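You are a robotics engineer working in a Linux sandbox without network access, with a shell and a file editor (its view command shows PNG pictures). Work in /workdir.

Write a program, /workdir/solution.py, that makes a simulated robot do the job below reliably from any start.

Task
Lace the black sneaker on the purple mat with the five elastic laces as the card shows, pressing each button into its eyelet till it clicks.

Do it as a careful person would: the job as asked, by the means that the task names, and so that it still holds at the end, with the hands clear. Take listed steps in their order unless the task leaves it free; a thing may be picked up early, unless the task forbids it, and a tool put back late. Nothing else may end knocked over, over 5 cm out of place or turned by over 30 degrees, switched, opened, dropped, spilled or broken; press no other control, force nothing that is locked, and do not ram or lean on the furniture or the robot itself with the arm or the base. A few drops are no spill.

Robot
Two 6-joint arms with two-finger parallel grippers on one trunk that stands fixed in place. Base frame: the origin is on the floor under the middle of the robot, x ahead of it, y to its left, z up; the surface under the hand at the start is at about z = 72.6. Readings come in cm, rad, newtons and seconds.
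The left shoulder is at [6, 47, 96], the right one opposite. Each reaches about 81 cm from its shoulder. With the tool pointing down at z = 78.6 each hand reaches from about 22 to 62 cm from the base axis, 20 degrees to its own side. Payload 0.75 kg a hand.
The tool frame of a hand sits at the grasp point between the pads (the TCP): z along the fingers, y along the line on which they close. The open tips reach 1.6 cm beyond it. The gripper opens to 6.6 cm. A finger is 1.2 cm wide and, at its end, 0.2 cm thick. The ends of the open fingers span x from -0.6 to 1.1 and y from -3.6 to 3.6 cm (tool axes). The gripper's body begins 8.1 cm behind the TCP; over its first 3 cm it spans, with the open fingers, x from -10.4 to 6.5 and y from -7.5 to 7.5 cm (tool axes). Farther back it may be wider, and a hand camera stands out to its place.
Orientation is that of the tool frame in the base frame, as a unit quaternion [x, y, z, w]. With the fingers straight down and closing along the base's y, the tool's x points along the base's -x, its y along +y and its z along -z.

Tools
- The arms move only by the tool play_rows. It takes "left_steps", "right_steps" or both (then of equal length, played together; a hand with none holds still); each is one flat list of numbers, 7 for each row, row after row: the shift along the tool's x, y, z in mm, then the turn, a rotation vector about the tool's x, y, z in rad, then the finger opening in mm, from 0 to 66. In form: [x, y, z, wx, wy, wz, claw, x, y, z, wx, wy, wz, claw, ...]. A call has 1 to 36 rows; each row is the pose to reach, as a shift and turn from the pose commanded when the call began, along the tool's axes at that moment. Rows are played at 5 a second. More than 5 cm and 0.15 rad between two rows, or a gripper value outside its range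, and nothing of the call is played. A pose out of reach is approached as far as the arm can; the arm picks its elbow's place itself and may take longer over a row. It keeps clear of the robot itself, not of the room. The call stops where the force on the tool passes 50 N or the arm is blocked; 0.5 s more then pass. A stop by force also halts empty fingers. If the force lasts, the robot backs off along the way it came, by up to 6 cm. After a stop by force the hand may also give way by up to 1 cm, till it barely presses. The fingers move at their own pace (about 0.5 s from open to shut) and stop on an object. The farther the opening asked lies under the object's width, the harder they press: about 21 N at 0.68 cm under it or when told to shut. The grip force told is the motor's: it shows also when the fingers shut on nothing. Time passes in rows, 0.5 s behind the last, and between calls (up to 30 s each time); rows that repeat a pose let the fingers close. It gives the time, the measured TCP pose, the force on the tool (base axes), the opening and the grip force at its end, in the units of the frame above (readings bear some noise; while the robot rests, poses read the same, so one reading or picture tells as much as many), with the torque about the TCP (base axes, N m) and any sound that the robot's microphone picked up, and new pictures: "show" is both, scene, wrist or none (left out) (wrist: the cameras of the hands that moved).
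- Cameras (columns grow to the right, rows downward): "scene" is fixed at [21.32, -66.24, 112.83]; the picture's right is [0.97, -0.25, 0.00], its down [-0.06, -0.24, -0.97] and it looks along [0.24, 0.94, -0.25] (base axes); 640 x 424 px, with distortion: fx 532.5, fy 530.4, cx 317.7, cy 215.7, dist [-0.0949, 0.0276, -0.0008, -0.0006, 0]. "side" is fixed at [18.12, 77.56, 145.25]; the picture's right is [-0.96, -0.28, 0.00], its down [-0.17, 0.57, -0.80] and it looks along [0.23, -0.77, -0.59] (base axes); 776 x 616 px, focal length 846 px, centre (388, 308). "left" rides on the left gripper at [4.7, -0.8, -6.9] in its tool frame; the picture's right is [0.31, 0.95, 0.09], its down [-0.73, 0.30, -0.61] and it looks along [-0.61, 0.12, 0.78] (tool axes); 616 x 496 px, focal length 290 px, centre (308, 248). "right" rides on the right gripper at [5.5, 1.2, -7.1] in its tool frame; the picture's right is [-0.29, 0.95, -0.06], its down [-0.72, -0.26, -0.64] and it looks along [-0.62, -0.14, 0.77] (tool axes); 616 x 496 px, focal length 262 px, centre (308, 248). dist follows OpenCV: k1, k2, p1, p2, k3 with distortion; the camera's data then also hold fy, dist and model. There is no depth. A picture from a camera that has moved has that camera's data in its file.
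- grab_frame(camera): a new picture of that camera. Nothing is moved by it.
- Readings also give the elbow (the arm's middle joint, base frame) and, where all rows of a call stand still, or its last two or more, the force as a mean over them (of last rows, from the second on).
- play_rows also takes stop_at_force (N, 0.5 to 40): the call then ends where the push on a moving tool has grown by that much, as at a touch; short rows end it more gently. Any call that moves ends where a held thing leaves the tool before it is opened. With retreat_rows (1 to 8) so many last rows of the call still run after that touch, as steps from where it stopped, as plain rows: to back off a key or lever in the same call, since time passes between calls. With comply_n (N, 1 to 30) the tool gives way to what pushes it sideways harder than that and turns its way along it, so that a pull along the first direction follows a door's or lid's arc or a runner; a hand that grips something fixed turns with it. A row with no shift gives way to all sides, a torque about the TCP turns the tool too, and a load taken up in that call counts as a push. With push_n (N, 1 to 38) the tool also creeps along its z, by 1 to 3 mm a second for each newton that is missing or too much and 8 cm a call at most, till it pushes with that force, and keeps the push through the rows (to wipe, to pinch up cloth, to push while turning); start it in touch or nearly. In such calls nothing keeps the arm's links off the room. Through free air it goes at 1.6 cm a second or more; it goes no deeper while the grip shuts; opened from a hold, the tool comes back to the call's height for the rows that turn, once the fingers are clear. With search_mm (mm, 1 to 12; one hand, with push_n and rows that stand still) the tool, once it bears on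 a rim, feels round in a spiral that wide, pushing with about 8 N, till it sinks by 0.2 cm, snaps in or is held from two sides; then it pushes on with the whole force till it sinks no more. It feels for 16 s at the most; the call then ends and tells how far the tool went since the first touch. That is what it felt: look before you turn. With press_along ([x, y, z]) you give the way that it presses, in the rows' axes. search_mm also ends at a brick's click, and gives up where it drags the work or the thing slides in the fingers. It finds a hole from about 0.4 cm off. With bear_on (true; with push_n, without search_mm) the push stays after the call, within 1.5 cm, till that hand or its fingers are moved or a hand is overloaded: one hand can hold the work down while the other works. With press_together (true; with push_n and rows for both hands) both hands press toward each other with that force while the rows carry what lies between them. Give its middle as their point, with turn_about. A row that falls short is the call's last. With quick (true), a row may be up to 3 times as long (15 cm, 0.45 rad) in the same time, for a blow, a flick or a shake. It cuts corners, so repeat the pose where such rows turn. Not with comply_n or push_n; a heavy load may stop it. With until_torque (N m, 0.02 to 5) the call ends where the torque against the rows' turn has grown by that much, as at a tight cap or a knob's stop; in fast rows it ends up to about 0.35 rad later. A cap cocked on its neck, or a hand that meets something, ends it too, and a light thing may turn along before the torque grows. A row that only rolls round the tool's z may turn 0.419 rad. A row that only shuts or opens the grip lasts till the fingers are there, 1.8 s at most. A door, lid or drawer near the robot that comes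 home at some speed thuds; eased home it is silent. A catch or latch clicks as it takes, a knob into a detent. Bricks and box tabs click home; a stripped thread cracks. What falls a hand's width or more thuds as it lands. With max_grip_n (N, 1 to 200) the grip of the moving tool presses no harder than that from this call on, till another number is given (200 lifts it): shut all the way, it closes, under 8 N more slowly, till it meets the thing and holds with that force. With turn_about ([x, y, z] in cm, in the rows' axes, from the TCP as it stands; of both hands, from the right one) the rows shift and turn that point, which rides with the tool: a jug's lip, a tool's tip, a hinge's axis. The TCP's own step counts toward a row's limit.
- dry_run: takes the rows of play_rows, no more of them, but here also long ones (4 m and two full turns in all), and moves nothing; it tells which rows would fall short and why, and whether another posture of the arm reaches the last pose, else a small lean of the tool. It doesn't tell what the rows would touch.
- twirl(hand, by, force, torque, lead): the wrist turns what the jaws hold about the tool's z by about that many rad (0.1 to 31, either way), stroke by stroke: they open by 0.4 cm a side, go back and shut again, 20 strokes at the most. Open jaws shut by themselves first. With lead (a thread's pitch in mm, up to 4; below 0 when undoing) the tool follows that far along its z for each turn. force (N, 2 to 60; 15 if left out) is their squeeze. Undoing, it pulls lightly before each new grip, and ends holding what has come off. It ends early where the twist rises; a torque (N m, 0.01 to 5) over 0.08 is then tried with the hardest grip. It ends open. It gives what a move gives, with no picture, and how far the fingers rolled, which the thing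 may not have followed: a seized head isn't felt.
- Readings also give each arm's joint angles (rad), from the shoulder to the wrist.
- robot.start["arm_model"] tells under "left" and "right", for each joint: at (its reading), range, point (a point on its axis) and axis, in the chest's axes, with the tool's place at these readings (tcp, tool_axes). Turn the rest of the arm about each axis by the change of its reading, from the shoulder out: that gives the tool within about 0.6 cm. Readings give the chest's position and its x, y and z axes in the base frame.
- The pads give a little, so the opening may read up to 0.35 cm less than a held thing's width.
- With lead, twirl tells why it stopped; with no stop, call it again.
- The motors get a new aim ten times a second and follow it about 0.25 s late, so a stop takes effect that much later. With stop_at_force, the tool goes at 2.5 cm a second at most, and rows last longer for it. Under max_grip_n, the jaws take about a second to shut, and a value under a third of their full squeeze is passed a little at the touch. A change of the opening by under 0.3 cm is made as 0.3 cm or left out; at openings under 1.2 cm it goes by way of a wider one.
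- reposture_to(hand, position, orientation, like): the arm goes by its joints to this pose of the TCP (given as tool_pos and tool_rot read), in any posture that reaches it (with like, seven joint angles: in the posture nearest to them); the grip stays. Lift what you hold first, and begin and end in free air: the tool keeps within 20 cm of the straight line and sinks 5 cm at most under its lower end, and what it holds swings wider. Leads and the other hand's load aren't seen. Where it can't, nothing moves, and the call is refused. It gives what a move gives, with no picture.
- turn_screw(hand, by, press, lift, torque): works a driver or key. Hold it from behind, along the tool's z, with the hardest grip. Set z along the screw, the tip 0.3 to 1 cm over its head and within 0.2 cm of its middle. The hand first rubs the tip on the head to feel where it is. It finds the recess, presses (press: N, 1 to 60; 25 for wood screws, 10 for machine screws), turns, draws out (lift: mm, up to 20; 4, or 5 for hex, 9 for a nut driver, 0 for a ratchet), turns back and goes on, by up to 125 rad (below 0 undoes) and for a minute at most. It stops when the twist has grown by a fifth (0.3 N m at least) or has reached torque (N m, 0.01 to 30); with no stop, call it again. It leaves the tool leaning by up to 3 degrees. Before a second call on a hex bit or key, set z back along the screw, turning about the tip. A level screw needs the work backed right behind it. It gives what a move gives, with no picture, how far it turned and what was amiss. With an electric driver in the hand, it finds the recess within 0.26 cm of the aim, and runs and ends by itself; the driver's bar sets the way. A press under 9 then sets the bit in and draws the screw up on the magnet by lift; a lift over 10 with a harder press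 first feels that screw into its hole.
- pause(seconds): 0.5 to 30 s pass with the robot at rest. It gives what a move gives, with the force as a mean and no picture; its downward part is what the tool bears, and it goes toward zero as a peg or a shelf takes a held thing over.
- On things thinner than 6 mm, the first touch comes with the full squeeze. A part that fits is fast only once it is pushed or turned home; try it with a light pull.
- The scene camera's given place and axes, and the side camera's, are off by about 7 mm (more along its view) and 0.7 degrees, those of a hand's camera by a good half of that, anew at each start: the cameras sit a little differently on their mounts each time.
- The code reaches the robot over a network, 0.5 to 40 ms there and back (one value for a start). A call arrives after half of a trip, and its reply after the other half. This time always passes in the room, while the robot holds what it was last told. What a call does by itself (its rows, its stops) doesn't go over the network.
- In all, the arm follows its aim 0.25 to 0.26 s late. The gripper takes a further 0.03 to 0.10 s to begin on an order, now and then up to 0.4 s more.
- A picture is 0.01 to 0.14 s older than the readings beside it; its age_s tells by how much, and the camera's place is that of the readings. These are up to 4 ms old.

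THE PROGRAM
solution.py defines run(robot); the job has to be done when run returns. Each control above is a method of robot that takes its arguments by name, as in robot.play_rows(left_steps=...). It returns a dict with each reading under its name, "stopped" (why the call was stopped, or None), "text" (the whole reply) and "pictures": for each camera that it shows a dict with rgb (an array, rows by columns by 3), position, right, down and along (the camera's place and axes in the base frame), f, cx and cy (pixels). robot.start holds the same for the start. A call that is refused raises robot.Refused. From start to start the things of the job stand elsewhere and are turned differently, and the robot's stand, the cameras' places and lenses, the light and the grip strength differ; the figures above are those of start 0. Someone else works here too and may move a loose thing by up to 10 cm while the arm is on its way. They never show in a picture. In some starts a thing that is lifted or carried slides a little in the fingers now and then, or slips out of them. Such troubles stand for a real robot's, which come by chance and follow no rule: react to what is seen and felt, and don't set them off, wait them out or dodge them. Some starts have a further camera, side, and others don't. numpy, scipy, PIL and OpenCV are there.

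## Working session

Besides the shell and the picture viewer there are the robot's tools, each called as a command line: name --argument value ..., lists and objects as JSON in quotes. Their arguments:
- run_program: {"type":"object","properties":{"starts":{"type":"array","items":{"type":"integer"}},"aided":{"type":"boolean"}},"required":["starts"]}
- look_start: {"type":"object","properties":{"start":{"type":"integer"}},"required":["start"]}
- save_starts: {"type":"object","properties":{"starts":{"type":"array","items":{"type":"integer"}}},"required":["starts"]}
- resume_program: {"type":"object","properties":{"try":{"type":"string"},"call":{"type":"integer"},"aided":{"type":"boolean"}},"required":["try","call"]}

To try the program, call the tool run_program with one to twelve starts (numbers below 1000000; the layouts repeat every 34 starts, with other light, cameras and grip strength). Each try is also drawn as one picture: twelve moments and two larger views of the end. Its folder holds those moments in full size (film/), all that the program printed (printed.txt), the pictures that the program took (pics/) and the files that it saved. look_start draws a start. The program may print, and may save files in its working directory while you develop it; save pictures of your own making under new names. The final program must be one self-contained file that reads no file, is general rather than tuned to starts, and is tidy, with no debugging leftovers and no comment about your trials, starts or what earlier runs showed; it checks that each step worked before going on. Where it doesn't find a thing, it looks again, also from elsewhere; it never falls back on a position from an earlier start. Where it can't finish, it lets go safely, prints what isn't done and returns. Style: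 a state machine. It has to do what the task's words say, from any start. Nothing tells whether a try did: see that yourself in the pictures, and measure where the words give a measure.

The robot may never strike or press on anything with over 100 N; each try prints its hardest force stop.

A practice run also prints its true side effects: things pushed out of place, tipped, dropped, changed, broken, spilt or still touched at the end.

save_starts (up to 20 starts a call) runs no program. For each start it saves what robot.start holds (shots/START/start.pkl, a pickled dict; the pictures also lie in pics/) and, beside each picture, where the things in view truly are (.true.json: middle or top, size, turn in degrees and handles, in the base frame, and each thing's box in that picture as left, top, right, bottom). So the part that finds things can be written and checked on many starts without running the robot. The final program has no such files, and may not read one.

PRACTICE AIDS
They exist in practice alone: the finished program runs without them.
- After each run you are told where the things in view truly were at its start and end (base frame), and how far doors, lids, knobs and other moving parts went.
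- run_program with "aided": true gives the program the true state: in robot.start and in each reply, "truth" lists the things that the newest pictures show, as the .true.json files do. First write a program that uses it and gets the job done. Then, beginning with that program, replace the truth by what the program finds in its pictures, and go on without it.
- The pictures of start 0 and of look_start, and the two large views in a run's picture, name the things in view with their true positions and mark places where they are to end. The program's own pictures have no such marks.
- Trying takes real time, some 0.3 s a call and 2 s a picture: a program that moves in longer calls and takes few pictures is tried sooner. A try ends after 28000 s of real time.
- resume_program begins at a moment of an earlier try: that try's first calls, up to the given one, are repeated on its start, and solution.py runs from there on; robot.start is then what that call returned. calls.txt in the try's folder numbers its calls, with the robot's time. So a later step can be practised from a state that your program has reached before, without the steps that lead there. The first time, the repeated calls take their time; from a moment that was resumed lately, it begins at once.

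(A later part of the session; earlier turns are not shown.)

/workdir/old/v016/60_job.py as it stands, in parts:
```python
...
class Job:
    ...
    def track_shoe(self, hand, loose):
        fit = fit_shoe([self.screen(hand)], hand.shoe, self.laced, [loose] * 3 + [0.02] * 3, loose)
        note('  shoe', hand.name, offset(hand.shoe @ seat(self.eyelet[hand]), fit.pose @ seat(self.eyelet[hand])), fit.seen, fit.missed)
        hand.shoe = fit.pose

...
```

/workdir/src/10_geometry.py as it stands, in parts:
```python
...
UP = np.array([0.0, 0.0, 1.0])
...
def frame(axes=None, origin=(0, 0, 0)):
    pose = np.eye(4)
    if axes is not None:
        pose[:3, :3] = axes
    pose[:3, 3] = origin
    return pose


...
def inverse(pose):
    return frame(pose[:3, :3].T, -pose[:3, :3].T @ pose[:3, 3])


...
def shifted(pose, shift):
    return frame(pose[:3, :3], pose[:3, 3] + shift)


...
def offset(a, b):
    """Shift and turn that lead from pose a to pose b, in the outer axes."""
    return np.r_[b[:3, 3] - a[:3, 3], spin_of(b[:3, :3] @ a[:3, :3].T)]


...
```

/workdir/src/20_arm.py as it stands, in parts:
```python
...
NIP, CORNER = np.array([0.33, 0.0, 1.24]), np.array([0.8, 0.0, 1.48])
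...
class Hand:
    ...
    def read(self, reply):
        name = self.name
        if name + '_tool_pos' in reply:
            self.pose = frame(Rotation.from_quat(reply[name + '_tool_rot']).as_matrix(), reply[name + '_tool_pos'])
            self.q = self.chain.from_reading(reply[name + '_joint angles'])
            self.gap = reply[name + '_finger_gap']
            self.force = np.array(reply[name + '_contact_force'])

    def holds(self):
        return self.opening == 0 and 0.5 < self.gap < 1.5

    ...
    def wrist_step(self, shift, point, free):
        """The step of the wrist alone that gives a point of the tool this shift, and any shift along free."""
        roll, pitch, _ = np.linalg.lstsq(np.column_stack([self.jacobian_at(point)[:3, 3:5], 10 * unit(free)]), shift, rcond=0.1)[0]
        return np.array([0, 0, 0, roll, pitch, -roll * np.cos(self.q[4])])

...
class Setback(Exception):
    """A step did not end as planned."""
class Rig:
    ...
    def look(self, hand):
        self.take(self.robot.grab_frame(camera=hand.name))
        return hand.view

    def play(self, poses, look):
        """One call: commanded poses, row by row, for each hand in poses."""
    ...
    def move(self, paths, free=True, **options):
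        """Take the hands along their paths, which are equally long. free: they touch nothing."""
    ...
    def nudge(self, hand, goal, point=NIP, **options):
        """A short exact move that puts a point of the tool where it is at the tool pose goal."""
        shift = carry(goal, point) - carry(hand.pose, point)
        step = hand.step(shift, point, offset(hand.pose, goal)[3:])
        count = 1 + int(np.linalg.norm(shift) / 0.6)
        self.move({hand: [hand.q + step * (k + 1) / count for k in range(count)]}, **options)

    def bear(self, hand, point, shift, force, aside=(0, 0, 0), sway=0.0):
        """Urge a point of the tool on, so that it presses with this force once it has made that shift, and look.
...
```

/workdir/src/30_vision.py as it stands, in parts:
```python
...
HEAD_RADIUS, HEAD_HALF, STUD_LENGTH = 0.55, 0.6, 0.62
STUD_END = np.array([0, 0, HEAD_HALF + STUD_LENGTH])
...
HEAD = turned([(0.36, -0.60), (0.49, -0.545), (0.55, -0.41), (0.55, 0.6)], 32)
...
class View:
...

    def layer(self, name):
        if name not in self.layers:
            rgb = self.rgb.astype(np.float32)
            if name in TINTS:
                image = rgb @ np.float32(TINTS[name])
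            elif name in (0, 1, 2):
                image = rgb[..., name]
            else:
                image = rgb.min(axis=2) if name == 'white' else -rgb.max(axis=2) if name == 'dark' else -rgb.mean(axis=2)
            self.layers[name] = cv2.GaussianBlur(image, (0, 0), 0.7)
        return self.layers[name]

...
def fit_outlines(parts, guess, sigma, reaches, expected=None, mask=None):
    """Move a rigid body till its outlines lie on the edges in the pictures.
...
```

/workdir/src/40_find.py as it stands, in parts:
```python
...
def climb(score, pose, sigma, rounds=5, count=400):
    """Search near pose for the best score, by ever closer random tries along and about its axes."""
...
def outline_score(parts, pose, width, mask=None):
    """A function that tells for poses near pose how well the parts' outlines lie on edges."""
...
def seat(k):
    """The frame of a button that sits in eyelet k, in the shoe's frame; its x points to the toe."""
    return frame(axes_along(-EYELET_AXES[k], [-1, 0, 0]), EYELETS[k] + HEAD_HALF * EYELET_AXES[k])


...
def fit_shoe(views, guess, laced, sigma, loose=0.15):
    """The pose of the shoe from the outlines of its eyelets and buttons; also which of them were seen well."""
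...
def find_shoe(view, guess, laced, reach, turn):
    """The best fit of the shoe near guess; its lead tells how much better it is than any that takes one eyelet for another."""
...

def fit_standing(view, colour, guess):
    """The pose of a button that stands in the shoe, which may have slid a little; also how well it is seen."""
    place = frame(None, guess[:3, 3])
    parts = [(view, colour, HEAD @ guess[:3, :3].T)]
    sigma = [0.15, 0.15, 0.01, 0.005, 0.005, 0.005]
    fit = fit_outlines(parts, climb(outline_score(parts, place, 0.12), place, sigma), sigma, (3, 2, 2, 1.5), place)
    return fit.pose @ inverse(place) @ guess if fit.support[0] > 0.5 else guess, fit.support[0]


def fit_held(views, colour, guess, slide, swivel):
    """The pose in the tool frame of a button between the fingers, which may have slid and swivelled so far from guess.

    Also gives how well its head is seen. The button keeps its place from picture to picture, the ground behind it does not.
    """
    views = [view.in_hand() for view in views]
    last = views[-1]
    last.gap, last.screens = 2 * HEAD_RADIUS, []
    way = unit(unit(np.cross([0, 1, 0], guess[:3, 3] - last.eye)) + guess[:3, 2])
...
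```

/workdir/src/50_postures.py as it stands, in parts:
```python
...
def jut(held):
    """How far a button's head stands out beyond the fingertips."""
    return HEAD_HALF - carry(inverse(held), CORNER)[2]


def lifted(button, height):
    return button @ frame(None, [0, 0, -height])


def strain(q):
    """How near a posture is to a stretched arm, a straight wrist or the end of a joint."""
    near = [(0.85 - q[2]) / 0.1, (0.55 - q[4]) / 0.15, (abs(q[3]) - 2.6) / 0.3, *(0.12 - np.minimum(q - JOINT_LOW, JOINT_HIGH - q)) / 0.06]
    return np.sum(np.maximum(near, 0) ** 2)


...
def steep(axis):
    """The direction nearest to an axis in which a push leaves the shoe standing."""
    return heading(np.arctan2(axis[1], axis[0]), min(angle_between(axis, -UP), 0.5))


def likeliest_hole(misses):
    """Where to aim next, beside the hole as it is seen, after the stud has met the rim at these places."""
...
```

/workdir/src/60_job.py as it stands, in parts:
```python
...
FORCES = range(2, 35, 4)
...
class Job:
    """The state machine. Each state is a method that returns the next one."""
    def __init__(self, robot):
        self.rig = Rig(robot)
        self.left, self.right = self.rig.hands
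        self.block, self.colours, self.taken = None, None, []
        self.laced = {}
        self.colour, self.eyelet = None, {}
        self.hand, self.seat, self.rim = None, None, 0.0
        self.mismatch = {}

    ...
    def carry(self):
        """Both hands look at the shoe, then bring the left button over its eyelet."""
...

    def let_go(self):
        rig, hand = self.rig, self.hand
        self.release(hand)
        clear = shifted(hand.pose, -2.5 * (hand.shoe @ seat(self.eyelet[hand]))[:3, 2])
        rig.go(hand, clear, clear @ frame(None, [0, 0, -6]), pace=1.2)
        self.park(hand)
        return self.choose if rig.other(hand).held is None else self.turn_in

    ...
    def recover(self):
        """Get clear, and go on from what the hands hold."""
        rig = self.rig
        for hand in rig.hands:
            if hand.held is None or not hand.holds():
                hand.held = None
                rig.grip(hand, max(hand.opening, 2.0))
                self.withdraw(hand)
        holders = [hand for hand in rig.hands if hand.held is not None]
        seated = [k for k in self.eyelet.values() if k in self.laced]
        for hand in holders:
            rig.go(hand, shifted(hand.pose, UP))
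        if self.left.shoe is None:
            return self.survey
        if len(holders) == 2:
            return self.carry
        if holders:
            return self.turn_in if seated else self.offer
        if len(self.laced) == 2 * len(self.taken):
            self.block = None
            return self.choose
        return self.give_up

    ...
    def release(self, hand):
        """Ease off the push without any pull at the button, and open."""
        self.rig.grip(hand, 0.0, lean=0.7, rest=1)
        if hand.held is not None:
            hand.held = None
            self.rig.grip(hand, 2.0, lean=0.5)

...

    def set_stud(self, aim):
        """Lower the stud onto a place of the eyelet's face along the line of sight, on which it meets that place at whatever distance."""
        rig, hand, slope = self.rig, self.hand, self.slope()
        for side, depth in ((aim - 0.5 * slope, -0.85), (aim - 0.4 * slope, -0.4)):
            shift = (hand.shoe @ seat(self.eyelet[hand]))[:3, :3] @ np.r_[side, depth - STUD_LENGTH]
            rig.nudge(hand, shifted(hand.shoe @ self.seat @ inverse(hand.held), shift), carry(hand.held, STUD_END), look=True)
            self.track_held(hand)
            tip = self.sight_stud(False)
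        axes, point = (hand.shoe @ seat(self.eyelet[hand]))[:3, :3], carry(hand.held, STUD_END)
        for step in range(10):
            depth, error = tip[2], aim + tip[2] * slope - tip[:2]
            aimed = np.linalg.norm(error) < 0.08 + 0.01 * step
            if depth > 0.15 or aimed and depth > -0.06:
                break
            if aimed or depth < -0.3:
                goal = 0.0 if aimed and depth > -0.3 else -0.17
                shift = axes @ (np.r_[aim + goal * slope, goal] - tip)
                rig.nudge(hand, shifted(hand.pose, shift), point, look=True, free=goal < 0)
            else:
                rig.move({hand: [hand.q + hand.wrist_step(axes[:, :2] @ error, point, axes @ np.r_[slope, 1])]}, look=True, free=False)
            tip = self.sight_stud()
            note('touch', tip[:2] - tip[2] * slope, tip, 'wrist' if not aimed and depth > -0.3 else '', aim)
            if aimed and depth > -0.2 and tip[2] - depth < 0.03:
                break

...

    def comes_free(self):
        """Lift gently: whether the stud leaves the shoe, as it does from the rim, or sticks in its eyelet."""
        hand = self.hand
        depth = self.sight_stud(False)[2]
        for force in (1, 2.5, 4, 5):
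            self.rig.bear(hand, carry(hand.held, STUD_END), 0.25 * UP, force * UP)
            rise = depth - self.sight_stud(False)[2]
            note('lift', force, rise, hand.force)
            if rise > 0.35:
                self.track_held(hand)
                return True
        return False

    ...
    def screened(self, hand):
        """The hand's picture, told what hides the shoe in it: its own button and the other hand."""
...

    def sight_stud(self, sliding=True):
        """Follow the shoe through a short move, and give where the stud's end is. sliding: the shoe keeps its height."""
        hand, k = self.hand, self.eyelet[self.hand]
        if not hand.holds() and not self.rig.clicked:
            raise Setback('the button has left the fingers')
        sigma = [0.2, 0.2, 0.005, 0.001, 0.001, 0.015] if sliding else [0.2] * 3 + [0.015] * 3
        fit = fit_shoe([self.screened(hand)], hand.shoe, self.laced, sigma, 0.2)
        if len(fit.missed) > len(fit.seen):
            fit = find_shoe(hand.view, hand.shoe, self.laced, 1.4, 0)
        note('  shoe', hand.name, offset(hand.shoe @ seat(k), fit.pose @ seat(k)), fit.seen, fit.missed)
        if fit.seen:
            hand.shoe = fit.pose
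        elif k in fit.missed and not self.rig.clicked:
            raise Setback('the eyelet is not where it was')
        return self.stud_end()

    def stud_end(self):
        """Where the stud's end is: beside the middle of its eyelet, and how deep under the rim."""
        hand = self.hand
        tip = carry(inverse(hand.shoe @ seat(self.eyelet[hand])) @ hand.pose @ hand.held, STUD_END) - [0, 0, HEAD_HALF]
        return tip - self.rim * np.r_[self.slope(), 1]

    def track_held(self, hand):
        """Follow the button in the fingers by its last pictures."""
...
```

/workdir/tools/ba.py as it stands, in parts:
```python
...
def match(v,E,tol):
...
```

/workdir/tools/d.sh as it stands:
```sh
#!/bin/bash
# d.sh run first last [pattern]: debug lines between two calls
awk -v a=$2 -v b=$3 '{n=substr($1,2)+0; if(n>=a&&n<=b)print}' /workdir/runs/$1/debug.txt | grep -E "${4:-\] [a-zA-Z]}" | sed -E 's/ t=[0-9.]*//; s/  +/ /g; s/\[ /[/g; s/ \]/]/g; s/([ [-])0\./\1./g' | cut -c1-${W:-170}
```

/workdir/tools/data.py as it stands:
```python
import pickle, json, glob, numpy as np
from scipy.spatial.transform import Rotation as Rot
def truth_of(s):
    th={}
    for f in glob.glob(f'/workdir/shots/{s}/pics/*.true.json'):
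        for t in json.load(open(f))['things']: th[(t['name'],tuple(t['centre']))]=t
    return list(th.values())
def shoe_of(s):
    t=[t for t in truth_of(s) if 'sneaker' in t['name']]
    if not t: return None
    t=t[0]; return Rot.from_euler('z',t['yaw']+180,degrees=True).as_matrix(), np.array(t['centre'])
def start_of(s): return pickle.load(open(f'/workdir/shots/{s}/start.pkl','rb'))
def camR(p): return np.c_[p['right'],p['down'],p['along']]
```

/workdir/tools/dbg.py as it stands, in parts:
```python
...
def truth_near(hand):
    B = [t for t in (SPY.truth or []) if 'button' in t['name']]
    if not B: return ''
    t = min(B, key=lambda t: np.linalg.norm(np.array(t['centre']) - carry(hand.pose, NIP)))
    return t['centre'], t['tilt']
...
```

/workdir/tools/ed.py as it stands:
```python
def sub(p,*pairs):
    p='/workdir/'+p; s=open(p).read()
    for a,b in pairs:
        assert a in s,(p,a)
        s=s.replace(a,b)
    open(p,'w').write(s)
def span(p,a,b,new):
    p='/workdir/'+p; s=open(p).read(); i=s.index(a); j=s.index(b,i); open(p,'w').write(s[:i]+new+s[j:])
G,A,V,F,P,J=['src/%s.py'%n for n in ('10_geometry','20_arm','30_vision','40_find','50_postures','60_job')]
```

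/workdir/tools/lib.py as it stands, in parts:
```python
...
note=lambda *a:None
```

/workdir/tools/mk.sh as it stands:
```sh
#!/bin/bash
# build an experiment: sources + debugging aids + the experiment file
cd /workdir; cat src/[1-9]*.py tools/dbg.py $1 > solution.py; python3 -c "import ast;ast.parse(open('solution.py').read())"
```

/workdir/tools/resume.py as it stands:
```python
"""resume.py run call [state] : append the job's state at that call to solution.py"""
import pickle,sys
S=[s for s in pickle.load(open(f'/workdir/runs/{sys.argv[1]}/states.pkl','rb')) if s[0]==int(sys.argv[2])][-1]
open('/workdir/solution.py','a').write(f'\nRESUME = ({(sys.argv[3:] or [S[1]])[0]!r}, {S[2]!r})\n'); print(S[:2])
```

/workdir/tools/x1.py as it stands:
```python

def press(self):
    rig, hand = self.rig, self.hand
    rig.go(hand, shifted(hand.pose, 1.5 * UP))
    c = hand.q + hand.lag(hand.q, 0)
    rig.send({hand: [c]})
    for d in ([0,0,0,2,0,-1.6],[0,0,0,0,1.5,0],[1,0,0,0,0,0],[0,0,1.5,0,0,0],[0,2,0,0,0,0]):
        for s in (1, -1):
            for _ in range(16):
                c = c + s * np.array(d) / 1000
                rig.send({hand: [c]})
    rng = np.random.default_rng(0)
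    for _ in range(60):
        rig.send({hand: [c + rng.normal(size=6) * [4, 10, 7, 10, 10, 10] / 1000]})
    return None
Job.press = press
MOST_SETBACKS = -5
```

```bash
cd /workdir && cat tools/mock.py; ls runs/022_start36; tools/d.sh 022_start36 240 290 | head -120
```

```text
"""A crude kinematic stand-in for the robot, to smoke-test the program offline: mock.py start [start ...] [name=value ...]"""
exec(open('/workdir/tools/show.py').read())
RGB={'blue':(40,110,200),'orange':(240,120,35),'white':(235,235,235)}
class Mock:
    class Refused(Exception): pass
    def __init__(s,n,events={}):
        st=s.st=start_of(n); s.H={h:Hand(h,st) for h in ('left','right')}; s.n=0; s.events=events; s.time=0
        s.V={h:View(st['pictures'][h],s.H[h]) for h in s.H}
        s.S=frame(*(shoe_of(n) or (about_z(0.02),[42.7,-4.1,77.1])))
        B=np.array([t['centre'] for t in truth_of(n) if 'button' in t['name']]); W=[t['centre'] for t in truth_of(n) if 'white' in t['name']]
        if len(B)>=8 and W:
            d=np.linalg.svd(B-B.mean(0))[2][0]; d*=np.sign(d[0]); s.B=frame(about_z(np.arctan2(d[1],d[0])),[*np.mean(W,0)[:2],s.S[2,3]-3.4])
        else: s.B=frame(None,s.S[:3,3]+[3,18,-3.4])
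        if not shoe_of(n): s.S[1,3]=s.B[1,3]-16.5
        s.cols=['orange','blue','white','orange','blue']; s.btn={(k,e):('block',stand(k,c,e)) for k,c in enumerate(s.cols) for e in (1,-1)}
        s.room=s.sroom=99; s.stretch=0; s.heard=None; s.rng=np.random.default_rng(n)
        s.start={**st,**s.reply(s.H)}
    def where(s,b):
        kind,p=s.btn[b]
        if kind=='hang':
            o=s.where((b[0],-b[1])); return frame(axes_along(UP),o[:3,3]-0.92*SPAN[s.cols[b[0]]]*UP)
        return {'block':s.B,'shoe':s.S,'world':np.eye(4)}.get(kind,None)@p if kind not in s.H else s.H[kind].pose@p
    def draw(s,h):
        v=copy.copy(s.V[h]).place(s.H[h].pose,np.eye(4)); im=np.full((496,616,3),185,np.uint8)
        def poly(P,c):
            P=P[v.depth(P)>1]
            if len(P)>2: cv2.fillConvexPoly(im,np.round(cv2.convexHull(v.project(P).clip(-9e3,9e3).astype(np.float32))*16).astype(np.int32),c,cv2.LINE_8,4)
        box=lambda x,y,z:np.array(list(itertools.product(np.linspace(-x,x,7),(-y,y),z)))
        poly(carry(s.S,box(16,9,[-5])),(110,60,170)); poly(carry(s.B,box(9.3,4.3,[-0.6,-2])),(235,185,125)); poly(carry(s.S,np.r_[box(14,4.5,[-5]),box(8,3,[1.5]),box(4,3.2,[4])+[3,0,0]]),(35,35,35))
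        items=[]
        for k in range(10):
            T=s.S@seat(k); items.append((T[:3,3]+T[:3,2]*0.9,[(carry(T,turned([(0.47,0.6),(0.47,1.1)])),(190,190,190))]+([(carry(T,HOLE),(30,30,30))] if (v.eye-T[:3,3])@T[:3,2]<0 else [])))
        for b in s.btn:
            poly(carry(s.B@stand(b[0],s.cols[b[0]],b[1]),HOLE),(50,35,20))
        for b in s.btn:
            T=s.where(b); c=RGB[s.cols[b[0]]]; items.append((T[:3,3],([] if s.btn[b][0] in('block','shoe') else [(carry(T,STUD),(110,110,110))])+[(carry(T,HEAD),c)]))
            if b[1]==1:
                a,e=carry(T,[0,0,0.4]),carry(s.where((b[0],-1)),[0,0,0.4]); poly(carry(frame(axes_along(e-a),a),turned([(0.28,0.6),(0.28,np.linalg.norm(e-a)-0.6)])),c)
        for H in s.H.values():
            for side in (1,-1): items.append((carry(H.pose,[0.4,side*(H.gap/2+0.3),1.6]),[(carry(H.pose,finger_corners(1.1 if 0.7<H.gap<1.1 else H.gap,side,7)),(25,25,25))]))
        for _,ps in sorted(items,key=lambda i:-np.linalg.norm(i[0]-v.eye)):
            for P,c in ps: poly(P,c)
        im=cv2.GaussianBlur(im,(0,0),0.6)
        return dict(rgb=im,f=v.f,cx=v.centre[0],cy=v.centre[1],position=v.eye,right=v.pose[:3,0],down=v.pose[:3,1],along=v.pose[:3,2])
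    def reply(s,show=(),stopped=None):
        r={'stopped':stopped,'heard':s.heard,'time_s':round(s.time,1),'pictures':{h:s.draw(h) for h in show}}; s.heard=None; s.last=r['pictures'] or getattr(s,'last',None)
        for h,H in s.H.items(): r.update({h+'_tool_pos':H.pose[:3,3],h+'_tool_rot':Rotation.from_matrix(H.pose[:3,:3]).as_quat(),h+'_joint angles':H.chain.to_reading(H.q),h+'_finger_gap':H.gap,h+'_contact_force':[0,0,0]})
        return r
    def grab_frame(s,camera): s.n+=1; return s.reply([camera])
    def pause(s,seconds): s.n+=1; s.time+=seconds; return s.reply()
    def drop(s,h):
        for b,(kind,p) in s.btn.items():
            if kind==h:
                o=(b[0],-b[1]); T=s.where(b); L=0.9*SPAN[s.cols[b[0]]]; a=s.rng.uniform(0,6.28); d=np.array([np.cos(a),np.sin(a),0])
                if s.btn[o][0] in s.H: s.btn[b]=('hang',None)
                elif s.btn[o][0]=='shoe': s.btn[b]=('shoe',frame(axes_along(d),[s.btn[o][1][0,3]-1.5,0,s.btn[o][1][2,3]-0.8]))
                else:
                    c=np.array([*T[:2,3],s.S[2,3]-4.6]); s.btn[b]=('world',frame(axes_along(d),c-d*L/2)); s.btn[o]=('world',frame(axes_along(-d),c+d*L/2)); print('   lace let fall from',round(T[2,3]-c[2],1))
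    def play_rows(s,show='none',**kw):
        s.n+=1; rows={h:np.reshape(kw[h+'_steps'],(-1,7)) for h in s.H if h+'_steps' in kw}; base={h:s.H[h].command for h in rows}; count=len(next(iter(rows.values()))); stopped=None
        assert 1<=count<=36; s.time+=0.2*count+0.5
        for i in range(count):
            for h,R in rows.items():
                H=s.H[h]; cmd=base[h]@frame(spin(R[i,3:6]),R[i,:3]/10); g=offset(H.command,cmd); assert np.linalg.norm(g[:3])<5 and np.linalg.norm(g[3:])<0.15 and 0<=R[i,6]<=66
                H.command=cmd; P=H.chain.postures(cmd); q=min(P,key=lambda q:abs(q-H.q).sum()) if P else H.chain.follow(H.q,cmd)
                if abs(q-H.q).max()>0.9: print('   JUMP',s.n,h,H.q,q); q=H.chain.follow(H.q,cmd)
                H.q=np.clip(H.q,q-H.lag(q,1),q-H.lag(q,-1)); H.pose=H.chain.forward(H.q)
                mine=[b for b in s.btn if s.btn[b][0]==h]
                if R[i,6]>11: s.drop(h); H.gap=R[i,6]/10
                elif H.gap>1.1:
                    b=min(s.btn,key=lambda b:np.linalg.norm(s.where(b)[:3,3]-carry(H.pose,NIP))); T=inverse(H.pose)@s.where(b); H.gap=0.13
                    if np.linalg.norm(T[:3,3]-NIP)<0.8: s.btn[b]=(h,squared(T)); H.gap=0.96; o=(b[0],-b[1]); s.btn[o]=('hang',None) if s.btn[o][0] in ('block','world') else s.btn[o]
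                for b in mine:
                    for k in range(10):
                        t=carry(inverse(s.S@seat(k))@s.where(b),STUD_END)-STUD_END
                        if abs(t[0])<0.6 and abs(t[1])<1.3 and -0.15<t[2]<1.5 and not getattr(s,'pulling',0): s.btn[b]=('shoe',seat(k)); s.heard='snap'; s.sat=getattr(s,'sat',[])+[k]; break
            s.room=min(s.room,room_between(s.H['left'].pose,s.H['right'].pose)); s.sroom=min(s.sroom,*[shoe_room(H.pose,s.S) for H in s.H.values() if abs(carry(inverse(s.S),H.pose[:3,3])[1])<9]or[99])
            s.stretch=max(s.stretch,*[np.linalg.norm(s.where((k,1))[:3,3]-s.where((k,-1))[:3,3])/SPAN[c] for k,c in enumerate(s.cols)])
            e=s.events.get(s.n)
            if e and i==count//2:
                if e in s.H:
                    if any(k==e for k,_ in s.btn.values()): s.drop(e); s.H[e].gap=0.13; stopped='slipped'; break
                else: T=getattr(s,e[0]); T[:3,3]+=eval(e[1:])
        return s.reply(rows if show=='wrist' else (),stopped)
if __name__=='__main__':
    ev={int(a.split('=')[0]):a.split('=')[1] for a in sys.argv[1:] if '=' in a}
    for n in [int(a) for a in sys.argv[1:] if '=' not in a]:
        m=Mock(n,ev); f=open(f'/tmp/mock{n}.txt','w'); t=time.time()
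        def note(*a):
            with np.printoptions(precision=2,suppress=True,linewidth=200): print(f'[{m.n}]',*[round(x,3) if isinstance(x,float) else x for x in a],file=f,flush=True)
        try: run(m)
        finally: grid([p['rgb'] for p in m.last.values()],2,'/workdir/view/m.png')
        print(n,'calls',m.n,'t',round(m.time),'sat',getattr(m,'sat',[]),'room %.1f %.1f stretch %.2f cpu %.0f'%(m.room,m.sroom,m.stretch,time.time()-t))
calls.txt
debug.txt
film
film.png
log.pkl
pics
printed.txt
solution.py
states.pkl
[240] STATE carry
[241] identify left 4 [.5 .19 .15 .02 .02 .01] [0, 1, 2, 3, 4, 5, 6, 7, 8] [] 3.551 4.432
[241] identify right 4 [-.4 -.39 -.47 -.01 .03 -.] [0, 1, 2, 5, 7] [] 1.858 1.741
[242] follow left [-.16 -.03 -.09 -.01 . -.] [0, 1, 2, 3, 5, 6, 7, 9] [] 2.594 4.328
[242] follow right [-.01 -.04 .22 -.03 .03 .01] [0, 1, 5] [] 1.413 2.756
[243] follow left [-.12 .03 .01 -. .01 -.01] [0, 1, 2, 5, 9] [] 2.316 2.769
[243] follow right [.09 .04 .07 -.01 . .] [1, 5] [] 1.064 2.142
[243] carry [. -2. 4.] [-1.22 .97 .86 .5 .8 -.8] [.41 .61 1.68 .81 1.23 -.12] 1.981
[243] STATE press
[246] touch [-.17 -.01] [.04 .08 -.26] [. .]
[247] touch [-.11 .05] [.02 .11 -.17] wrist [. .]
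[248] touch [. .04] [.13 .09 -.16] wrist [. .]
[249] touch [-.33 -.28] [-.05 -.15 -.35] [. .]
[250] push2 [-.22 .15 .09] [-2.1 8.1 4.3] .095 .807
[251] push6 [-.28 .07 .17] [-6. 16.3 10.5] .001 .785
[252] push10 [-.29 .02 .18] [-9.3 19.3 14.6] .025 .784
[253] push14 [-.3 .01 .22] [-9.4 18.7 17.6] .001 .747
[254] push18 [-.32 .01 .27] [-4.8 5.3 21.3] -.046 .736
[255] lift 1 .974 [1.4 -3. -5.7]
[258] touch [-.16 -.03] [.06 .07 -.27] wrist [. .]
[259] touch [-.27 -.08] [.04 .07 -.38] wrist [. .]
[260] touch [-.45 -.22] [-.13 -.07 -.39] [. .]
[261] touch [.02 .26] [.03 .26 -.] [. .]
[262] touch [-.21 -.25] [. -.16 -.26] wrist [. .]
[263] touch [-.13 -.09] [-.01 -.04 -.15] wrist [. .]
[264] touch [-.13 -.09] [-.01 -.04 -.15] wrist [. .]
[265] touch [-.13 -.09] [-.01 -.04 -.15] wrist [. .]
[266] touch [-.13 -.1] [-.01 -.04 -.15] wrist [. .]
[267] touch [-.31 -.14] [-.14 -.06 -.2] [. .]
[268] push2 [-.1 .13 .11] [-6. 16.5 4.1] -.099 .779
[269] push6 [-.18 . .22] [-1.7 -3.2 10.8] -.099 .719
[270] push10 [-.17 -.07 .23] [-4.9 7.9 14.5] -.099 .746
[271] push14 [-.27 -.14 .32] [-6.6 12.9 16.7] -.147 .693
[272] push18 [-.3 -.14 .4] [-6.8 13.7 19.] -.219 .679
[273] push22 [-.18 -.05 .8] [-8.6 16.2 22.5] -.579 .415
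[274] lift 1 .644 [1.1 -6.7 -4.5]
[277] touch [-.21 -.26] [.01 -.15 -.24] [. .]
[278] touch [-.09 -.06] [.07 .02 -.18] wrist [. .]
[279] touch [-.09 -.06] [.07 .02 -.18] wrist [. .]
[280] touch [-.28 -.08] [-.16 -.02 -.13] [. .]
[281] touch [-.07 .02] [-.04 .03 -.03] wrist [. .]
[282] push2 [.07 .32 .57] [-5.4 18. 3.1] .119 .283
[283] push6 [.05 .51 1.23] [-1.7 1.4 7.3] -.048 .258
[283] STATE stamp
[286] over [.1 .25 -.65] .271
[286] SETBACK the button has come out of its eyelet
[286] STATE recover
[290] STATE offer
```

```bash
cd /workdir && cat > tools/pr.py <<'E'
"""pr.py run : one line for each try at an eyelet (hundredths of a cm)"""
import re,sys
for run in sys.argv[1:]:
    print('==',run); line=''; last=''; n=0
    for l in open(f'/workdir/runs/{run}/debug.txt'):
        m=re.match(r'\[(\d+) t=\S+\] (\S+)(.*)',l)
        if not m: continue
        V=[[round(100*float(x)) for x in g.split()] for g in re.findall(r'\[([-\d. e]*)\]',m[3])] if m[2].startswith(('touch','push','stamp')) else None
        if m[2].startswith(('push','stamp')): line=(line or last)+' %d,%d,%d'%tuple(V[0]); end=f' F{V[1][2]/100:.0f}'; n=0; continue
        if line: print(line+end,m[2]+m[3] if m[2] in('CLICK','SETBACK') else ''); line=last=''
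        if m[2]=='touch': n+=1; last=f'{m[1]} n{n} {V[0][0]},{V[0][1]} d{V[1][2]} |'
        if m[2]=='STATE' and 'stamp' in m[3]: last='STAMP'
E
python3 tools/pr.py 020_start36 020_start41 022_start36 022_start41 018_start35 018_start38
```

```text
== 020_start36
29 n2 11,10 d-6 | 7,8,-7 14,3,5 8,6,8 3,5,19 4,5,27 12,2,45 13,4,54 12,0,67 F20 
45 n2 -3,-14 d10 | -14,-12,10 -14,-11,10 -15,-14,15 -19,-12,24 F17 
57 n3 -1,-15 d5 | -8,-16,9 -9,-21,10 -13,-15,8 -20,-13,29 F16 
71 n5 0,-10 d-9 | 9,-16,8 6,-11,14 -5,-9,20 -10,-5,21 -14,-5,22 -14,-5,21 -12,-7,22 F28 
86 n4 28,-2 d-1 | 32,1,16 25,-5,18 18,-6,19 12,-7,24 F15 
102 n6 -11,-3 d9 | -25,3,11 -24,2,14 -24,4,20 -28,8,30 153,40,57 F19 
 154,39,49 F5 
128 n6 -45,2 d-22 | -1,-3,-10 -5,-4,4 -15,-5,7 -21,-3,14 -20,-4,7 -16,-1,35 F20 
 -12,0,28 F10 
152 n6 -64,4 d-39 | -4,-6,-42 -1,-5,-43 0,-10,-46 0,-16,-41 F12 
166 n3 14,2 d-1 | 7,2,4 0,-4,12 -5,-7,14 -4,-9,25 19,4,20 19,3,18 34,-11,0 F22 
 32,-6,-6 29,-2,-1 25,-5,4 20,-6,8 17,-10,12 17,-13,12 20,-14,20 17,-15,28 17,-17,34 33,-11,-5 31,-7,3 32,-7,0 F34 
STAMP 5,74,-63 F3 SETBACK the button does not click
228 n5 -2,-10 d-6 | 7,-8,8 -2,2,20 -4,7,24 0,4,43 -2,3,45 -2,3,42 0,0,47 -4,2,42 -4,2,43 -2,0,46 -1,1,46 F34 
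250 n4 19,2 d8 | 10,-3,9 11,-2,9 3,6,14 -14,8,28 -16,12,31 -9,4,42 -9,3,42 -11,1,41 -13,-3,40 -13,-3,41 -14,-2,41 -10,-1,45 F29 
 -16,-2,43 -18,-4,41 -20,-3,47 -9,-2,40 -9,-1,42 -11,3,44 -9,-3,44 -7,0,46 -9,-4,47 -7,-4,46 F30 
STAMP -3,71,-14 F2 SETBACK the button does not click
310 n3 -12,2 d2 | -25,-6,9 -23,-3,17 -1,-5,35 -4,-4,34 -4,-9,38 -7,-8,36 -5,-6,37 -4,-4,37 -4,-10,37 F32 
329 n2 14,-4 d0 | 2,-7,16 -2,-1,17 -6,-4,36 -3,-10,35 -3,-8,33 -9,-6,74 F23 CLICK 4 1
346 n3 4,10 d7 | -3,9,6 7,1,23 6,0,30 10,1,59 F10 CLICK 8 0
377 n2 12,1 d1 | 4,-11,0 3,2,19 0,-1,39 -1,-1,67 F14 CLICK 3 0
391 n2 9,2 d2 | 7,-9,14 4,-4,26 5,1,38 3,3,58 10,-1,80 F15 CLICK 9 0
426 n3 9,-17 d16 | -5,-23,15 -6,-25,16 -7,-24,17 -9,-28,27 22,23,105 F18 
439 n5 -9,-9 d-3 | 6,4,22 19,21,55 23,24,58 25,24,62 26,25,69 27,25,71 27,27,69 27,26,69 F28 
456 n4 12,3 d16 | -4,-5,36 -3,-2,35 -3,-1,35 -4,-2,38 F17 
468 n3 22,20 d18 | 9,8,52 25,18,73 28,19,72 28,24,77 28,24,76 28,23,75 28,19,77 29,22,79 30,23,79 30,27,76 F34 
485 n2 26,1 d23 | 8,7,37 7,7,37 5,6,40 7,7,37 F18 
497 n2 -35,6 d8 | -44,6,29 -41,-2,34 -40,0,37 -40,3,36 F19 
512 n6 -35,-2 d-28 | -23,28,-21 3,37,29 36,59,66 F9 
523 n2 -37,3 d3 | -201,10,-42 F8 
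== 020_start41
33 n4 -14,-9 d-7 | -11,-9,0 -11,-8,3 6,-4,18 4,-3,24 6,-4,23 3,-2,29 3,-4,32 6,-3,63 F20 CLICK 4 0
53 n4 0,17 d1 | -4,14,9 -4,13,12 -8,9,15 -7,-5,29 -8,-3,33 -7,-4,45 -6,-6,71 F18 CLICK 8 0
91 n4 -13,2 d5 | -21,2,10 -19,1,11 -21,-1,12 -18,1,11 F17 
102 n2 8,6 d-6 | 9,0,2 7,0,10 13,-4,22 15,-1,32 14,0,34 16,-2,37 15,-1,42 11,0,66 F26 CLICK 3 1
120 n2 -4,-2 d-9 | -1,-3,-5 8,-10,19 4,-11,19 1,-10,20 2,-8,21 3,-9,21 -1,-12,24 0,-13,24 -1,-10,32 0,-10,32 0,-11,32 -1,-10,32 F26 
139 n2 18,4 d9 | 8,3,13 0,2,16 0,2,15 1,0,17 F16 
150 n2 6,1 d21 | -23,12,29 -16,3,34 -20,-3,48 -18,-5,49 -12,-7,48 -13,-8,53 -20,-6,83 -24,-6,85 -22,-4,87 -17,-4,91 -16,-4,91 -15,-4,92 F32 
 -11,-4,109 -11,-2,116 F11 
STAMP 16,-33,-64 25,-66,-22 F4 SETBACK the button does not click
== 022_start36
30 n4 -31,0 d-23 | -7,-9,2 0,10,10 -4,5,24 1,13,46 F10 CLICK 4 0
47 n5 -11,0 d-9 | -10,9,0 2,5,17 -1,6,44 11,0,60 F13 CLICK 8 0
80 n4 -1,-6 d-5 | -2,-13,7 -4,-3,20 0,-1,25 -3,0,46 -6,-3,70 F17 CLICK 3 0
96 n3 -3,5 d0 | 6,-8,30 4,-5,44 2,-4,68 F9 CLICK 9 0
129 n4 -23,-14 d-14 | -5,-12,-8 -12,-13,-6 -15,-15,-4 -20,-15,8 F17 
141 n5 -19,-9 d-15 | -3,7,7 3,-1,20 6,-2,44 8,-1,69 F16 CLICK 2 1
163 n10 -20,-11 d-8 | -12,-4,3 -1,7,29 0,1,59 F8 CLICK 6 0
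198 n5 -17,-16 d-13 | -15,5,0 -7,5,21 -4,7,34 -3,7,69 F13 CLICK 1 0
216 n6 -6,-3 d-11 | 11,5,5 13,7,25 11,6,57 F8 CLICK 7 0
249 n4 -33,-28 d-35 | -22,15,9 -28,7,17 -29,2,18 -30,1,22 -32,1,27 F21 
267 n10 -31,-14 d-20 | -10,13,11 -18,0,22 -17,-7,23 -27,-14,32 -30,-14,40 -18,-5,80 F22 
281 n5 -7,2 d-3 | 7,32,57 5,51,123 F7 
== 022_start41
32 n6 -17,1 d-10 | -18,-8,-7 -16,-6,-8 -18,-10,-3 -18,-10,-2 F17 
44 n5 -8,-2 d-7 | -14,-2,2 -14,-4,1 -13,-3,2 -13,-2,2 F17 
62 n10 -12,8 d-10 | -7,-3,-5 -5,-6,-2 12,-7,8 11,-4,19 13,-6,26 F19 
 12,-7,18 12,-8,17 13,-8,18 11,-8,18 10,-7,19 F18 
STAMP 5,6,-22 -3,11,5 -3,11,5 -5,6,8 0,1,9 -5,-4,10 -15,-11,9 -8,-13,12 -5,-15,13 -4,-15,13 -2,-15,15 0,-15,16 0,-15,18 F28 SETBACK the button does not click
== 018_start35
30 n4 -26,-15 d-1 | -26,-14,-1 -27,-16,-2 F15 
40 n3 8,-9 d-6 | 12,-1,9 -4,3,28 -11,-2,28 -10,1,37 -10,-2,44 -7,-10,49 -11,-2,49 -13,0,52 -18,3,53 -13,2,67 F32 CLICK 4 1
62 n3 3,16 d23 | -8,-6,39 -13,-1,42 F15 
 -16,-7,44 -12,-9,62 -11,-8,76 F16 CLICK 8 0
101 n4 9,-12 d24 | -11,1,32 -9,0,41 -10,4,66 -15,6,80 F18 CLICK 3 0
117 n2 14,8 d20 | -6,1,37 -10,-5,55 -3,-4,59 -8,0,77 F16 CLICK 9 0
151 n4 0,-22 d9 | -12,-23,9 -8,-22,7 F17 
162 n4 4,-15 d11 | -15,-13,14 -17,-12,18 -19,-11,17 F18 
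172 n2 13,0 d12 | -16,-1,31 -17,-1,40 -15,1,61 F16 CLICK 2 2
186 n2 -1,10 d6 | -6,-5,29 -7,-2,40 -4,-3,67 F16 CLICK 6 0
218 n4 9,-18 d10 | -3,-24,9 -3,-25,10 F17 
227 n4 11,-14 d16 | 1,-14,12 -7,0,40 -7,-6,64 F18 CLICK 1 1
242 n4 4,12 d19 | -5,-5,30 -9,-1,43 -9,-2,66 F16 CLICK 7 0
277 n4 -7,-13 d11 | -15,-16,10 -16,-18,10 F17 
285 n2 5,4 d-8 | 19,5,14 17,8,13 F16 
292 n2 24,-3 d-1 | 22,-11,13 19,-12,11 F20 
301 n2 -8,7 d-3 | -7,-6,10 -8,-9,10 -10,-8,13 F21 
313 n4 0,-4 d0 | -4,-2,10 -9,-11,13 -5,-7,9 F21 
325 n4 14,-1 d11 | 5,4,-3 4,4,10 2,6,40 4,2,53 F21 CLICK 0 5
341 n2 14,-1 d19 | 2,0,28 3,-4,55 -2,-5,72 F21 CLICK 5 0
== 018_start38
31 n2 2,-9 d-1 | -6,-9,15 -10,-5,24 -8,-2,33 -9,-1,58 -8,-2,75 F20 CLICK 4 0
48 n4 3,26 d15 | -9,18,10 -14,17,11 F14 
58 n4 -11,22 d13 | -19,6,14 -16,-5,25 -10,-7,32 -12,-8,39 -11,-6,44 -16,-8,44 -15,-11,76 F21 CLICK 8 1
95 n4 2,-14 d14 | -14,-9,17 -8,-1,27 -8,-1,34 -8,-2,39 -10,1,37 -12,-1,44 -13,2,73 F22 CLICK 3 0
113 n2 3,-6 d11 | -13,-9,15 -9,-6,23 -10,-6,27 -12,-5,28 -11,-4,30 -8,0,54 F20 CLICK 9 0
150 n4 4,-16 d7 | -8,-17,7 -5,-2,18 -4,-2,26 -3,-5,32 -8,-3,34 -6,-3,70 F22 CLICK 2 0
170 n4 -7,7 d8 | -17,5,9 -15,3,9 F16 
179 n2 0,-1 d12 | -7,-1,15 -5,-2,29 -8,-4,34 -6,-6,38 -8,-3,58 F25 CLICK 6 1
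213 n2 15,-5 d-2 | 19,-3,7 6,-7,12 3,-3,16 -1,-10,22 -5,-9,50 -4,-2,74 F23 CLICK 1 0
231 n4 -17,44 d9 | -33,43,9 -33,42,7 F13 
240 n4 -13,11 d9 | -19,8,9 -21,8,12 F12 
250 n4 -8,18 d10 | -14,10,10 -10,1,27 -14,-1,46 -15,0,56 -14,5,60 -12,1,61 -15,1,94 F24 CLICK 7 2
286 n2 13,-4 d6 | 2,-10,14 1,0,19 -1,-1,23 0,1,29 2,2,27 1,1,64 F22 CLICK 0 0
306 n4 -7,1 d-10 | -2,6,2 1,8,0 F16 
314 n3 6,9 d-4 | 7,7,7 12,7,13 13,-2,16 17,0,20 8,1,27 10,4,68 F22 CLICK 5 1
```

```bash
cd /workdir && mkdir -p old/v023 && cp src/* old/v023/ && cat > /tmp/e.py <<'E'
exec(open('/workdir/tools/ed.py').read())
span(F,'def fit_standing','def fit_held','''def fit_standing(view, colour, upright):
    """The pose of a button whose stud sticks in an eyelet, where it may lean; also how well it is seen."""
    foot = frame(None, [0, 0, HEAD_HALF + 0.45])
    parts = [(view, colour, HEAD - foot[:3, 3])]
    pose, sigma = upright @ foot, [0.05, 0.05, 0.05, 0.15, 0.15, 0.002]
    fit = fit_outlines(parts, climb(outline_score(parts, pose, 0.12), pose, sigma), sigma, (3, 2, 2, 1.5), pose)
    return fit.pose @ inverse(foot), fit.support[0]


''')
sub(P,("(0.85 - q[2]) / 0.1","(1.15 - q[2]) / 0.15"))
span(J,'    def press(self):','    def let_go','''    def press(self):
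        """Set the stud into the eyelet and push till it clicks; where it meets the rim, try beside."""
        misses, lead, halfway = [], np.array([0.05, 0]), 0
        self.rig.clicked, self.rim = False, 0.0
        for _ in range(12):
            aim = likeliest_hole(misses)
            self.hover(aim + lead)
            tip = self.push_home(aim, lead)
            deep = tip[2] > 0.3 and np.linalg.norm(tip[:2] - aim) < 0.27
            halfway += deep
            if not self.rig.clicked and (halfway > 2 or not self.comes_free()):
                if not deep:
                    self.push_home(self.stud_end()[:2], sure=True)
                if not self.rig.clicked:
                    return self.stamp
            if self.rig.clicked:
                note('CLICK', self.eyelet[self.hand], len(misses))
                return self.let_go
            if not deep:
                rim = np.clip(tip[2], -0.2, 0.2) * (abs(tip[2]) < 0.3)
                misses.append(tip[:2] - rim * self.slope())
                lead = np.clip(lead + 0.5 * np.clip(aim - tip[:2], -0.25, 0.25), -0.25, 0.25)
                self.rim += rim / (len(misses) + 1)
        raise Setback('the stud does not find its eyelet')

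    def stamp(self):
        """A button that sticks half way in its eyelet is pressed home with the two fingertips on its top."""
        rig, hand, k = self.rig, self.hand, self.eyelet[self.hand]
        if self.rise is None:
            self.rise = np.clip(STUD_LENGTH - self.stud_end()[2], 0.15, 0.45)
            self.release(hand)

        def axes():
            return (hand.shoe @ seat(k))[:3, :3]

        def corner():
            return carry(inverse(hand.shoe @ seat(k)) @ hand.pose, CORNER)

        top = np.array([0, 0, -HEAD_HALF - self.rise])
        for height, opening in ((1.1, hand.opening), (1.1, 0.5), *[(0.45, 0.5)] * 5):
            hand.opening = opening
            rig.nudge(hand, shifted(hand.pose, axes() @ (top - corner() - height * UP)), CORNER, rest=3, look=True)
            top = self.sight_top(top, False)
            note('over', corner() - top, top)
            if height < 1 and np.linalg.norm((top - corner())[:2]) < 0.12 and (top - corner())[2] < 0.6:
                break
        for _ in range(3):
            if (top - corner())[2] > 0.25:
                rig.nudge(hand, shifted(hand.pose, axes() @ np.r_[(top - corner())[:2], 0.2]), CORNER, look=True, free=False)
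                top = self.sight_top(top)
        for force in (2, 3, 4, 8, 14, 20, 26, 32, 36, 40, 40):
            aside = np.clip((top - corner())[:2] if force == 2 else -top[:2], -0.2, 0.2)
            rig.bear(hand, CORNER, axes() @ np.r_[0.5 * aside, 0.1], force * steep(axes()[:, 2]), axes()[:, :2] @ (0.5 * aside))
            self.rise = np.clip(-HEAD_HALF - corner()[2], 0.1, 0.55)
            top = self.sight_top(top)
            note(f'stamp{force}', top + HEAD_HALF * UP, hand.force, corner() - top, truth_near(hand))
            if rig.clicked:
                note('CLICK', k, 'stamp')
                return self.let_go
            if np.linalg.norm(top - corner()) > 0.5 or np.linalg.norm(hand.force) > 44:
                break
        raise Setback('the button does not click')

''')
sub(J,("""        rig, hand = self.rig, self.hand
        self.release(hand)
        clear""","""        rig, hand = self.rig, self.hand
        self.laced[self.eyelet[hand]], self.rise = self.colour, None
        self.release(hand)
        clear"""),
("self.hand, self.seat, self.rim = None, None, 0.0","self.hand, self.seat, self.rim, self.rise = None, None, 0.0, None"),
("""        rig = self.rig
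        for hand in rig.hands:
            if hand.held is None or""","""        rig = self.rig
        if self.rise is not None:
            return self.let_go if rig.clicked else self.stamp
        for hand in rig.hands:
            if hand.held is None or"""))
span(J,'    def set_stud','    def comes_free','''    def hover(self, aim):
        """Bring the stud close over a place of the eyelet's face, on the line of sight, where it meets that place at whatever distance."""
        rig, hand, slope = self.rig, self.hand, self.slope()
        for side, depth in ((aim - 0.5 * slope, -0.85), (aim - 0.4 * slope, -0.4)):
            shift = (hand.shoe @ seat(self.eyelet[hand]))[:3, :3] @ np.r_[side, depth - STUD_LENGTH]
            rig.nudge(hand, shifted(hand.shoe @ self.seat @ inverse(hand.held), shift), carry(hand.held, STUD_END), look=True)
            self.track_held(hand)
            tip = self.sight_stud(False)
        axes, point, urge = (hand.shoe @ seat(self.eyelet[hand]))[:3, :3], carry(hand.held, STUD_END), 0
        for step in range(7):
            error = aim + tip[2] * slope - tip[:2]
            if tip[2] < -0.3:
                rig.nudge(hand, shifted(hand.pose, axes @ (np.r_[aim - 0.17 * slope, -0.17] - tip)), point, look=True)
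            elif tip[2] < 0.15 and np.linalg.norm(error) > 0.07 + 0.015 * step:
                urge = 0.6 * urge + error
                rig.move({hand: [hand.q + hand.wrist_step(axes[:, :2] @ urge, point, axes @ np.r_[slope, 1])]}, look=True, free=False)
            else:
                break
            tip = self.sight_stud()
            note('touch', tip[:2] - tip[2] * slope, tip, aim)

    def push_home(self, aim, lead=0, sure=False):
        """Push ever harder till the button clicks, slides in the fingers or, unless it is sure to be in the hole, does not sink.

        lead: how far beside the aim to steer at first. Gives where the stud's end has got.
        """
        rig, hand = self.rig, self.hand
        axes, axis = (hand.shoe @ seat(self.eyelet[hand]))[:3, :3], (hand.pose @ hand.held)[:3, 2]
        tip, held, slide = self.stud_end(), hand.held, 0.0
        depths, juts = [], [jut(held)]
        for force in FORCES:
            entering = force < 8 and tip[2] < 0.15
            aside = np.clip(aim + entering * lead - tip[:2], -0.15, 0.15) * [1, 1 if entering else 0.3]
            rig.bear(hand, carry(hand.held, STUD_END), 0.1 * axis, force * steep(axis), axes[:, :2] @ aside, 0.15 * entering)
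            tip, (fit, sight) = self.sight_stud(), fit_held([hand.view], self.colour, held, 0.5, 0)
            held = fit if sight > 0.3 else held
            juts.append(jut(held))
            slide = np.median(juts[:4]) - juts[-1]
            note(f'push{force}', tip, hand.force, jut(held), sight)
            tip[2] -= slide * (slide > 0.06)
            depths.append(tip[2])
            inside = sure or force > 6 and tip[2] > 0.35
            astray = np.linalg.norm(tip[:2] - aim) > (0.4 if inside else 0.3 if force < 6 else 0.22) or tip[2] > STUD_LENGTH + 0.4
            blocked = force >= 14 and not inside and tip[2] < 0.27 and tip[2] - depths[1] < 0.02 * len(depths)
            if rig.clicked or astray or blocked or slide > (0.16 if inside else 0.1) or np.linalg.norm(hand.force) > 43:
                break
        hand.held, hand.sightings = held if slide > 0.06 else hand.held, []
        return tip

''')
span(J,'    def sight_stud','    def stud_end','''    def track_shoe(self, sliding):
        """Follow the shoe through a short move of the pressing hand. sliding: the shoe keeps its height."""
        hand, k = self.hand, self.eyelet[self.hand]
        sigma = [0.2, 0.2, 0.005, 0.001, 0.001, 0.015] if sliding else [0.2] * 3 + [0.015] * 3
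        fit = fit_shoe([self.screened(hand)], hand.shoe, self.laced, sigma, 0.2)
        if len(fit.missed) > len(fit.seen):
            fit = find_shoe(hand.view, hand.shoe, self.laced, 1.4, 0)
        note('  shoe', hand.name, offset(hand.shoe @ seat(k), fit.pose @ seat(k)), fit.seen, fit.missed)
        if fit.seen:
            hand.shoe = fit.pose
        elif k in fit.missed and not self.rig.clicked:
            raise Setback('the eyelet is not where it was')

    def sight_stud(self, sliding=True):
        if not self.hand.holds() and not self.rig.clicked:
            raise Setback('the button has left the fingers')
        self.track_shoe(sliding)
        return self.stud_end()

    def sight_top(self, last, sliding=True):
        """Where the top of a button that sticks in its eyelet is, in the frame of its seat."""
        hand, k = self.hand, self.eyelet[self.hand]
        self.track_shoe(sliding)
        button, sight = fit_standing(hand.view.bare(), self.colour, hand.shoe @ lifted(seat(k), self.rise))
        note('  standing', sight)
        if sight < 0.5 and k in fit_shoe([hand.view.bare()], hand.shoe, self.laced, [0.05] * 3 + [0.005] * 3, 0).seen:
            self.rise = None
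            raise Setback('the button has come out of its eyelet')
        return carry(inverse(hand.shoe @ seat(k)) @ button, [0, 0, -HEAD_HALF]) if sight > 0.4 else last

''')
sub(J,("""        return hand.view

    def identify""","""        if self.rise is not None:
            standing = hand.shoe @ lifted(seat(self.eyelet[self.hand]), self.rise - 0.2)
            hand.view.screens.append(((inverse(hand.pose) @ standing)[:3, 3], 1.05))
        return hand.view

    def identify"""))
sub(V,("""    def layer(self""",'''    def bare(self):
        """The same picture without its screens."""
        view = copy.copy(self)
        view.screens = []
        return view

    def layer(self'''))
E
python3 /tmp/e.py && cat > tools/x3.py <<'E'
MOST_SETBACKS = 4
Job.let_go = lambda self: None
E
tools/mk.sh tools/x3.py && python3 tools/resume.py 022_start41 76; cat tools/lib.py
```

```text
(76, 'stamp')
import sys,time,os,re; sys.path.insert(0,'/workdir/tools')
from data import *
exec(''.join(open(f).read() for f in sorted(glob.glob('/workdir/src/[1-9]*.py'))))
np.set_printoptions(precision=3,suppress=True,linewidth=170)
note=lambda *a:None
```

resume_program --try "022_start41" --call 76 --aided true

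```text
start 41: the program ran to its end; ended at 172 s after 36 calls; force stops 0; side effects: blue lace a is still touched; blue lace b is still touched; picture: runs/024_start41/film.png
truly, at the start (base frame, cm): white elastic lace middle [42.0, 13.0, 74.8]; white lace button middle [41.8, 15.1, 74.6], turned -85.0 degrees; white lace button middle [42.2, 10.9, 74.6], turned -85.0 degrees; orange elastic lace middle [35.0, 12.4, 74.8]; orange lace button middle [34.8, 14.9, 74.6], turned -85.0 degrees; orange lace button middle [35.2, 9.9, 74.6], turned -85.0 degrees; orange elastic lace middle [45.5, 13.3, 74.8]; orange lace button middle [45.3, 15.8, 74.6], turned -85.0 degrees; orange lace button middle [45.7, 10.7, 74.6], turned -85.0 degrees; blue elastic lace middle [49.0, 13.5, 74.8]; blue lace button middle [48.7, 16.3, 74.6], turned -85.0 degrees; blue lace button middle [49.2, 10.8, 74.6], turned -85.0 degrees; blue elastic lace middle [38.5, 12.7, 74.8]; blue lace button middle [38.3, 15.4, 74.6], turned -85.0 degrees; blue lace button middle [38.7, 10.0, 74.6], turned -85.0 degrees; lasted sneaker middle [42.8, -5.7, 78.1], turned 175.0 degrees
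truly, at the end (base frame, cm): white elastic lace middle [41.9, 13.1, 74.8]; white lace button middle [41.8, 15.2, 74.6], turned -86.0 degrees; white lace button middle [42.1, 11.0, 74.6], turned -86.0 degrees; orange elastic lace middle [35.0, 12.6, 74.8]; orange lace button middle [34.8, 15.1, 74.6], turned -86.0 degrees; orange lace button middle [35.2, 10.0, 74.6], turned -86.0 degrees; orange elastic lace middle [45.4, 13.4, 74.8]; orange lace button middle [45.2, 15.9, 74.6], turned -86.0 degrees; orange lace button middle [45.6, 10.8, 74.6], turned -86.0 degrees; blue elastic lace middle [48.9, 13.6, 74.8]; blue lace button middle [48.7, 16.3, 74.6], turned -86.0 degrees; blue lace button middle [49.1, 10.9, 74.6], turned -86.0 degrees; blue elastic lace middle [44.5, -5.9, 83.6]; blue lace button middle [45.4, -3.8, 82.3], turned -62.0 degrees; blue lace button middle [43.7, -7.5, 85.2], turned 33.0 degrees; lasted sneaker middle [43.1, -6.3, 78.1], turned 175.0 degrees
stamp: the button does not click
```

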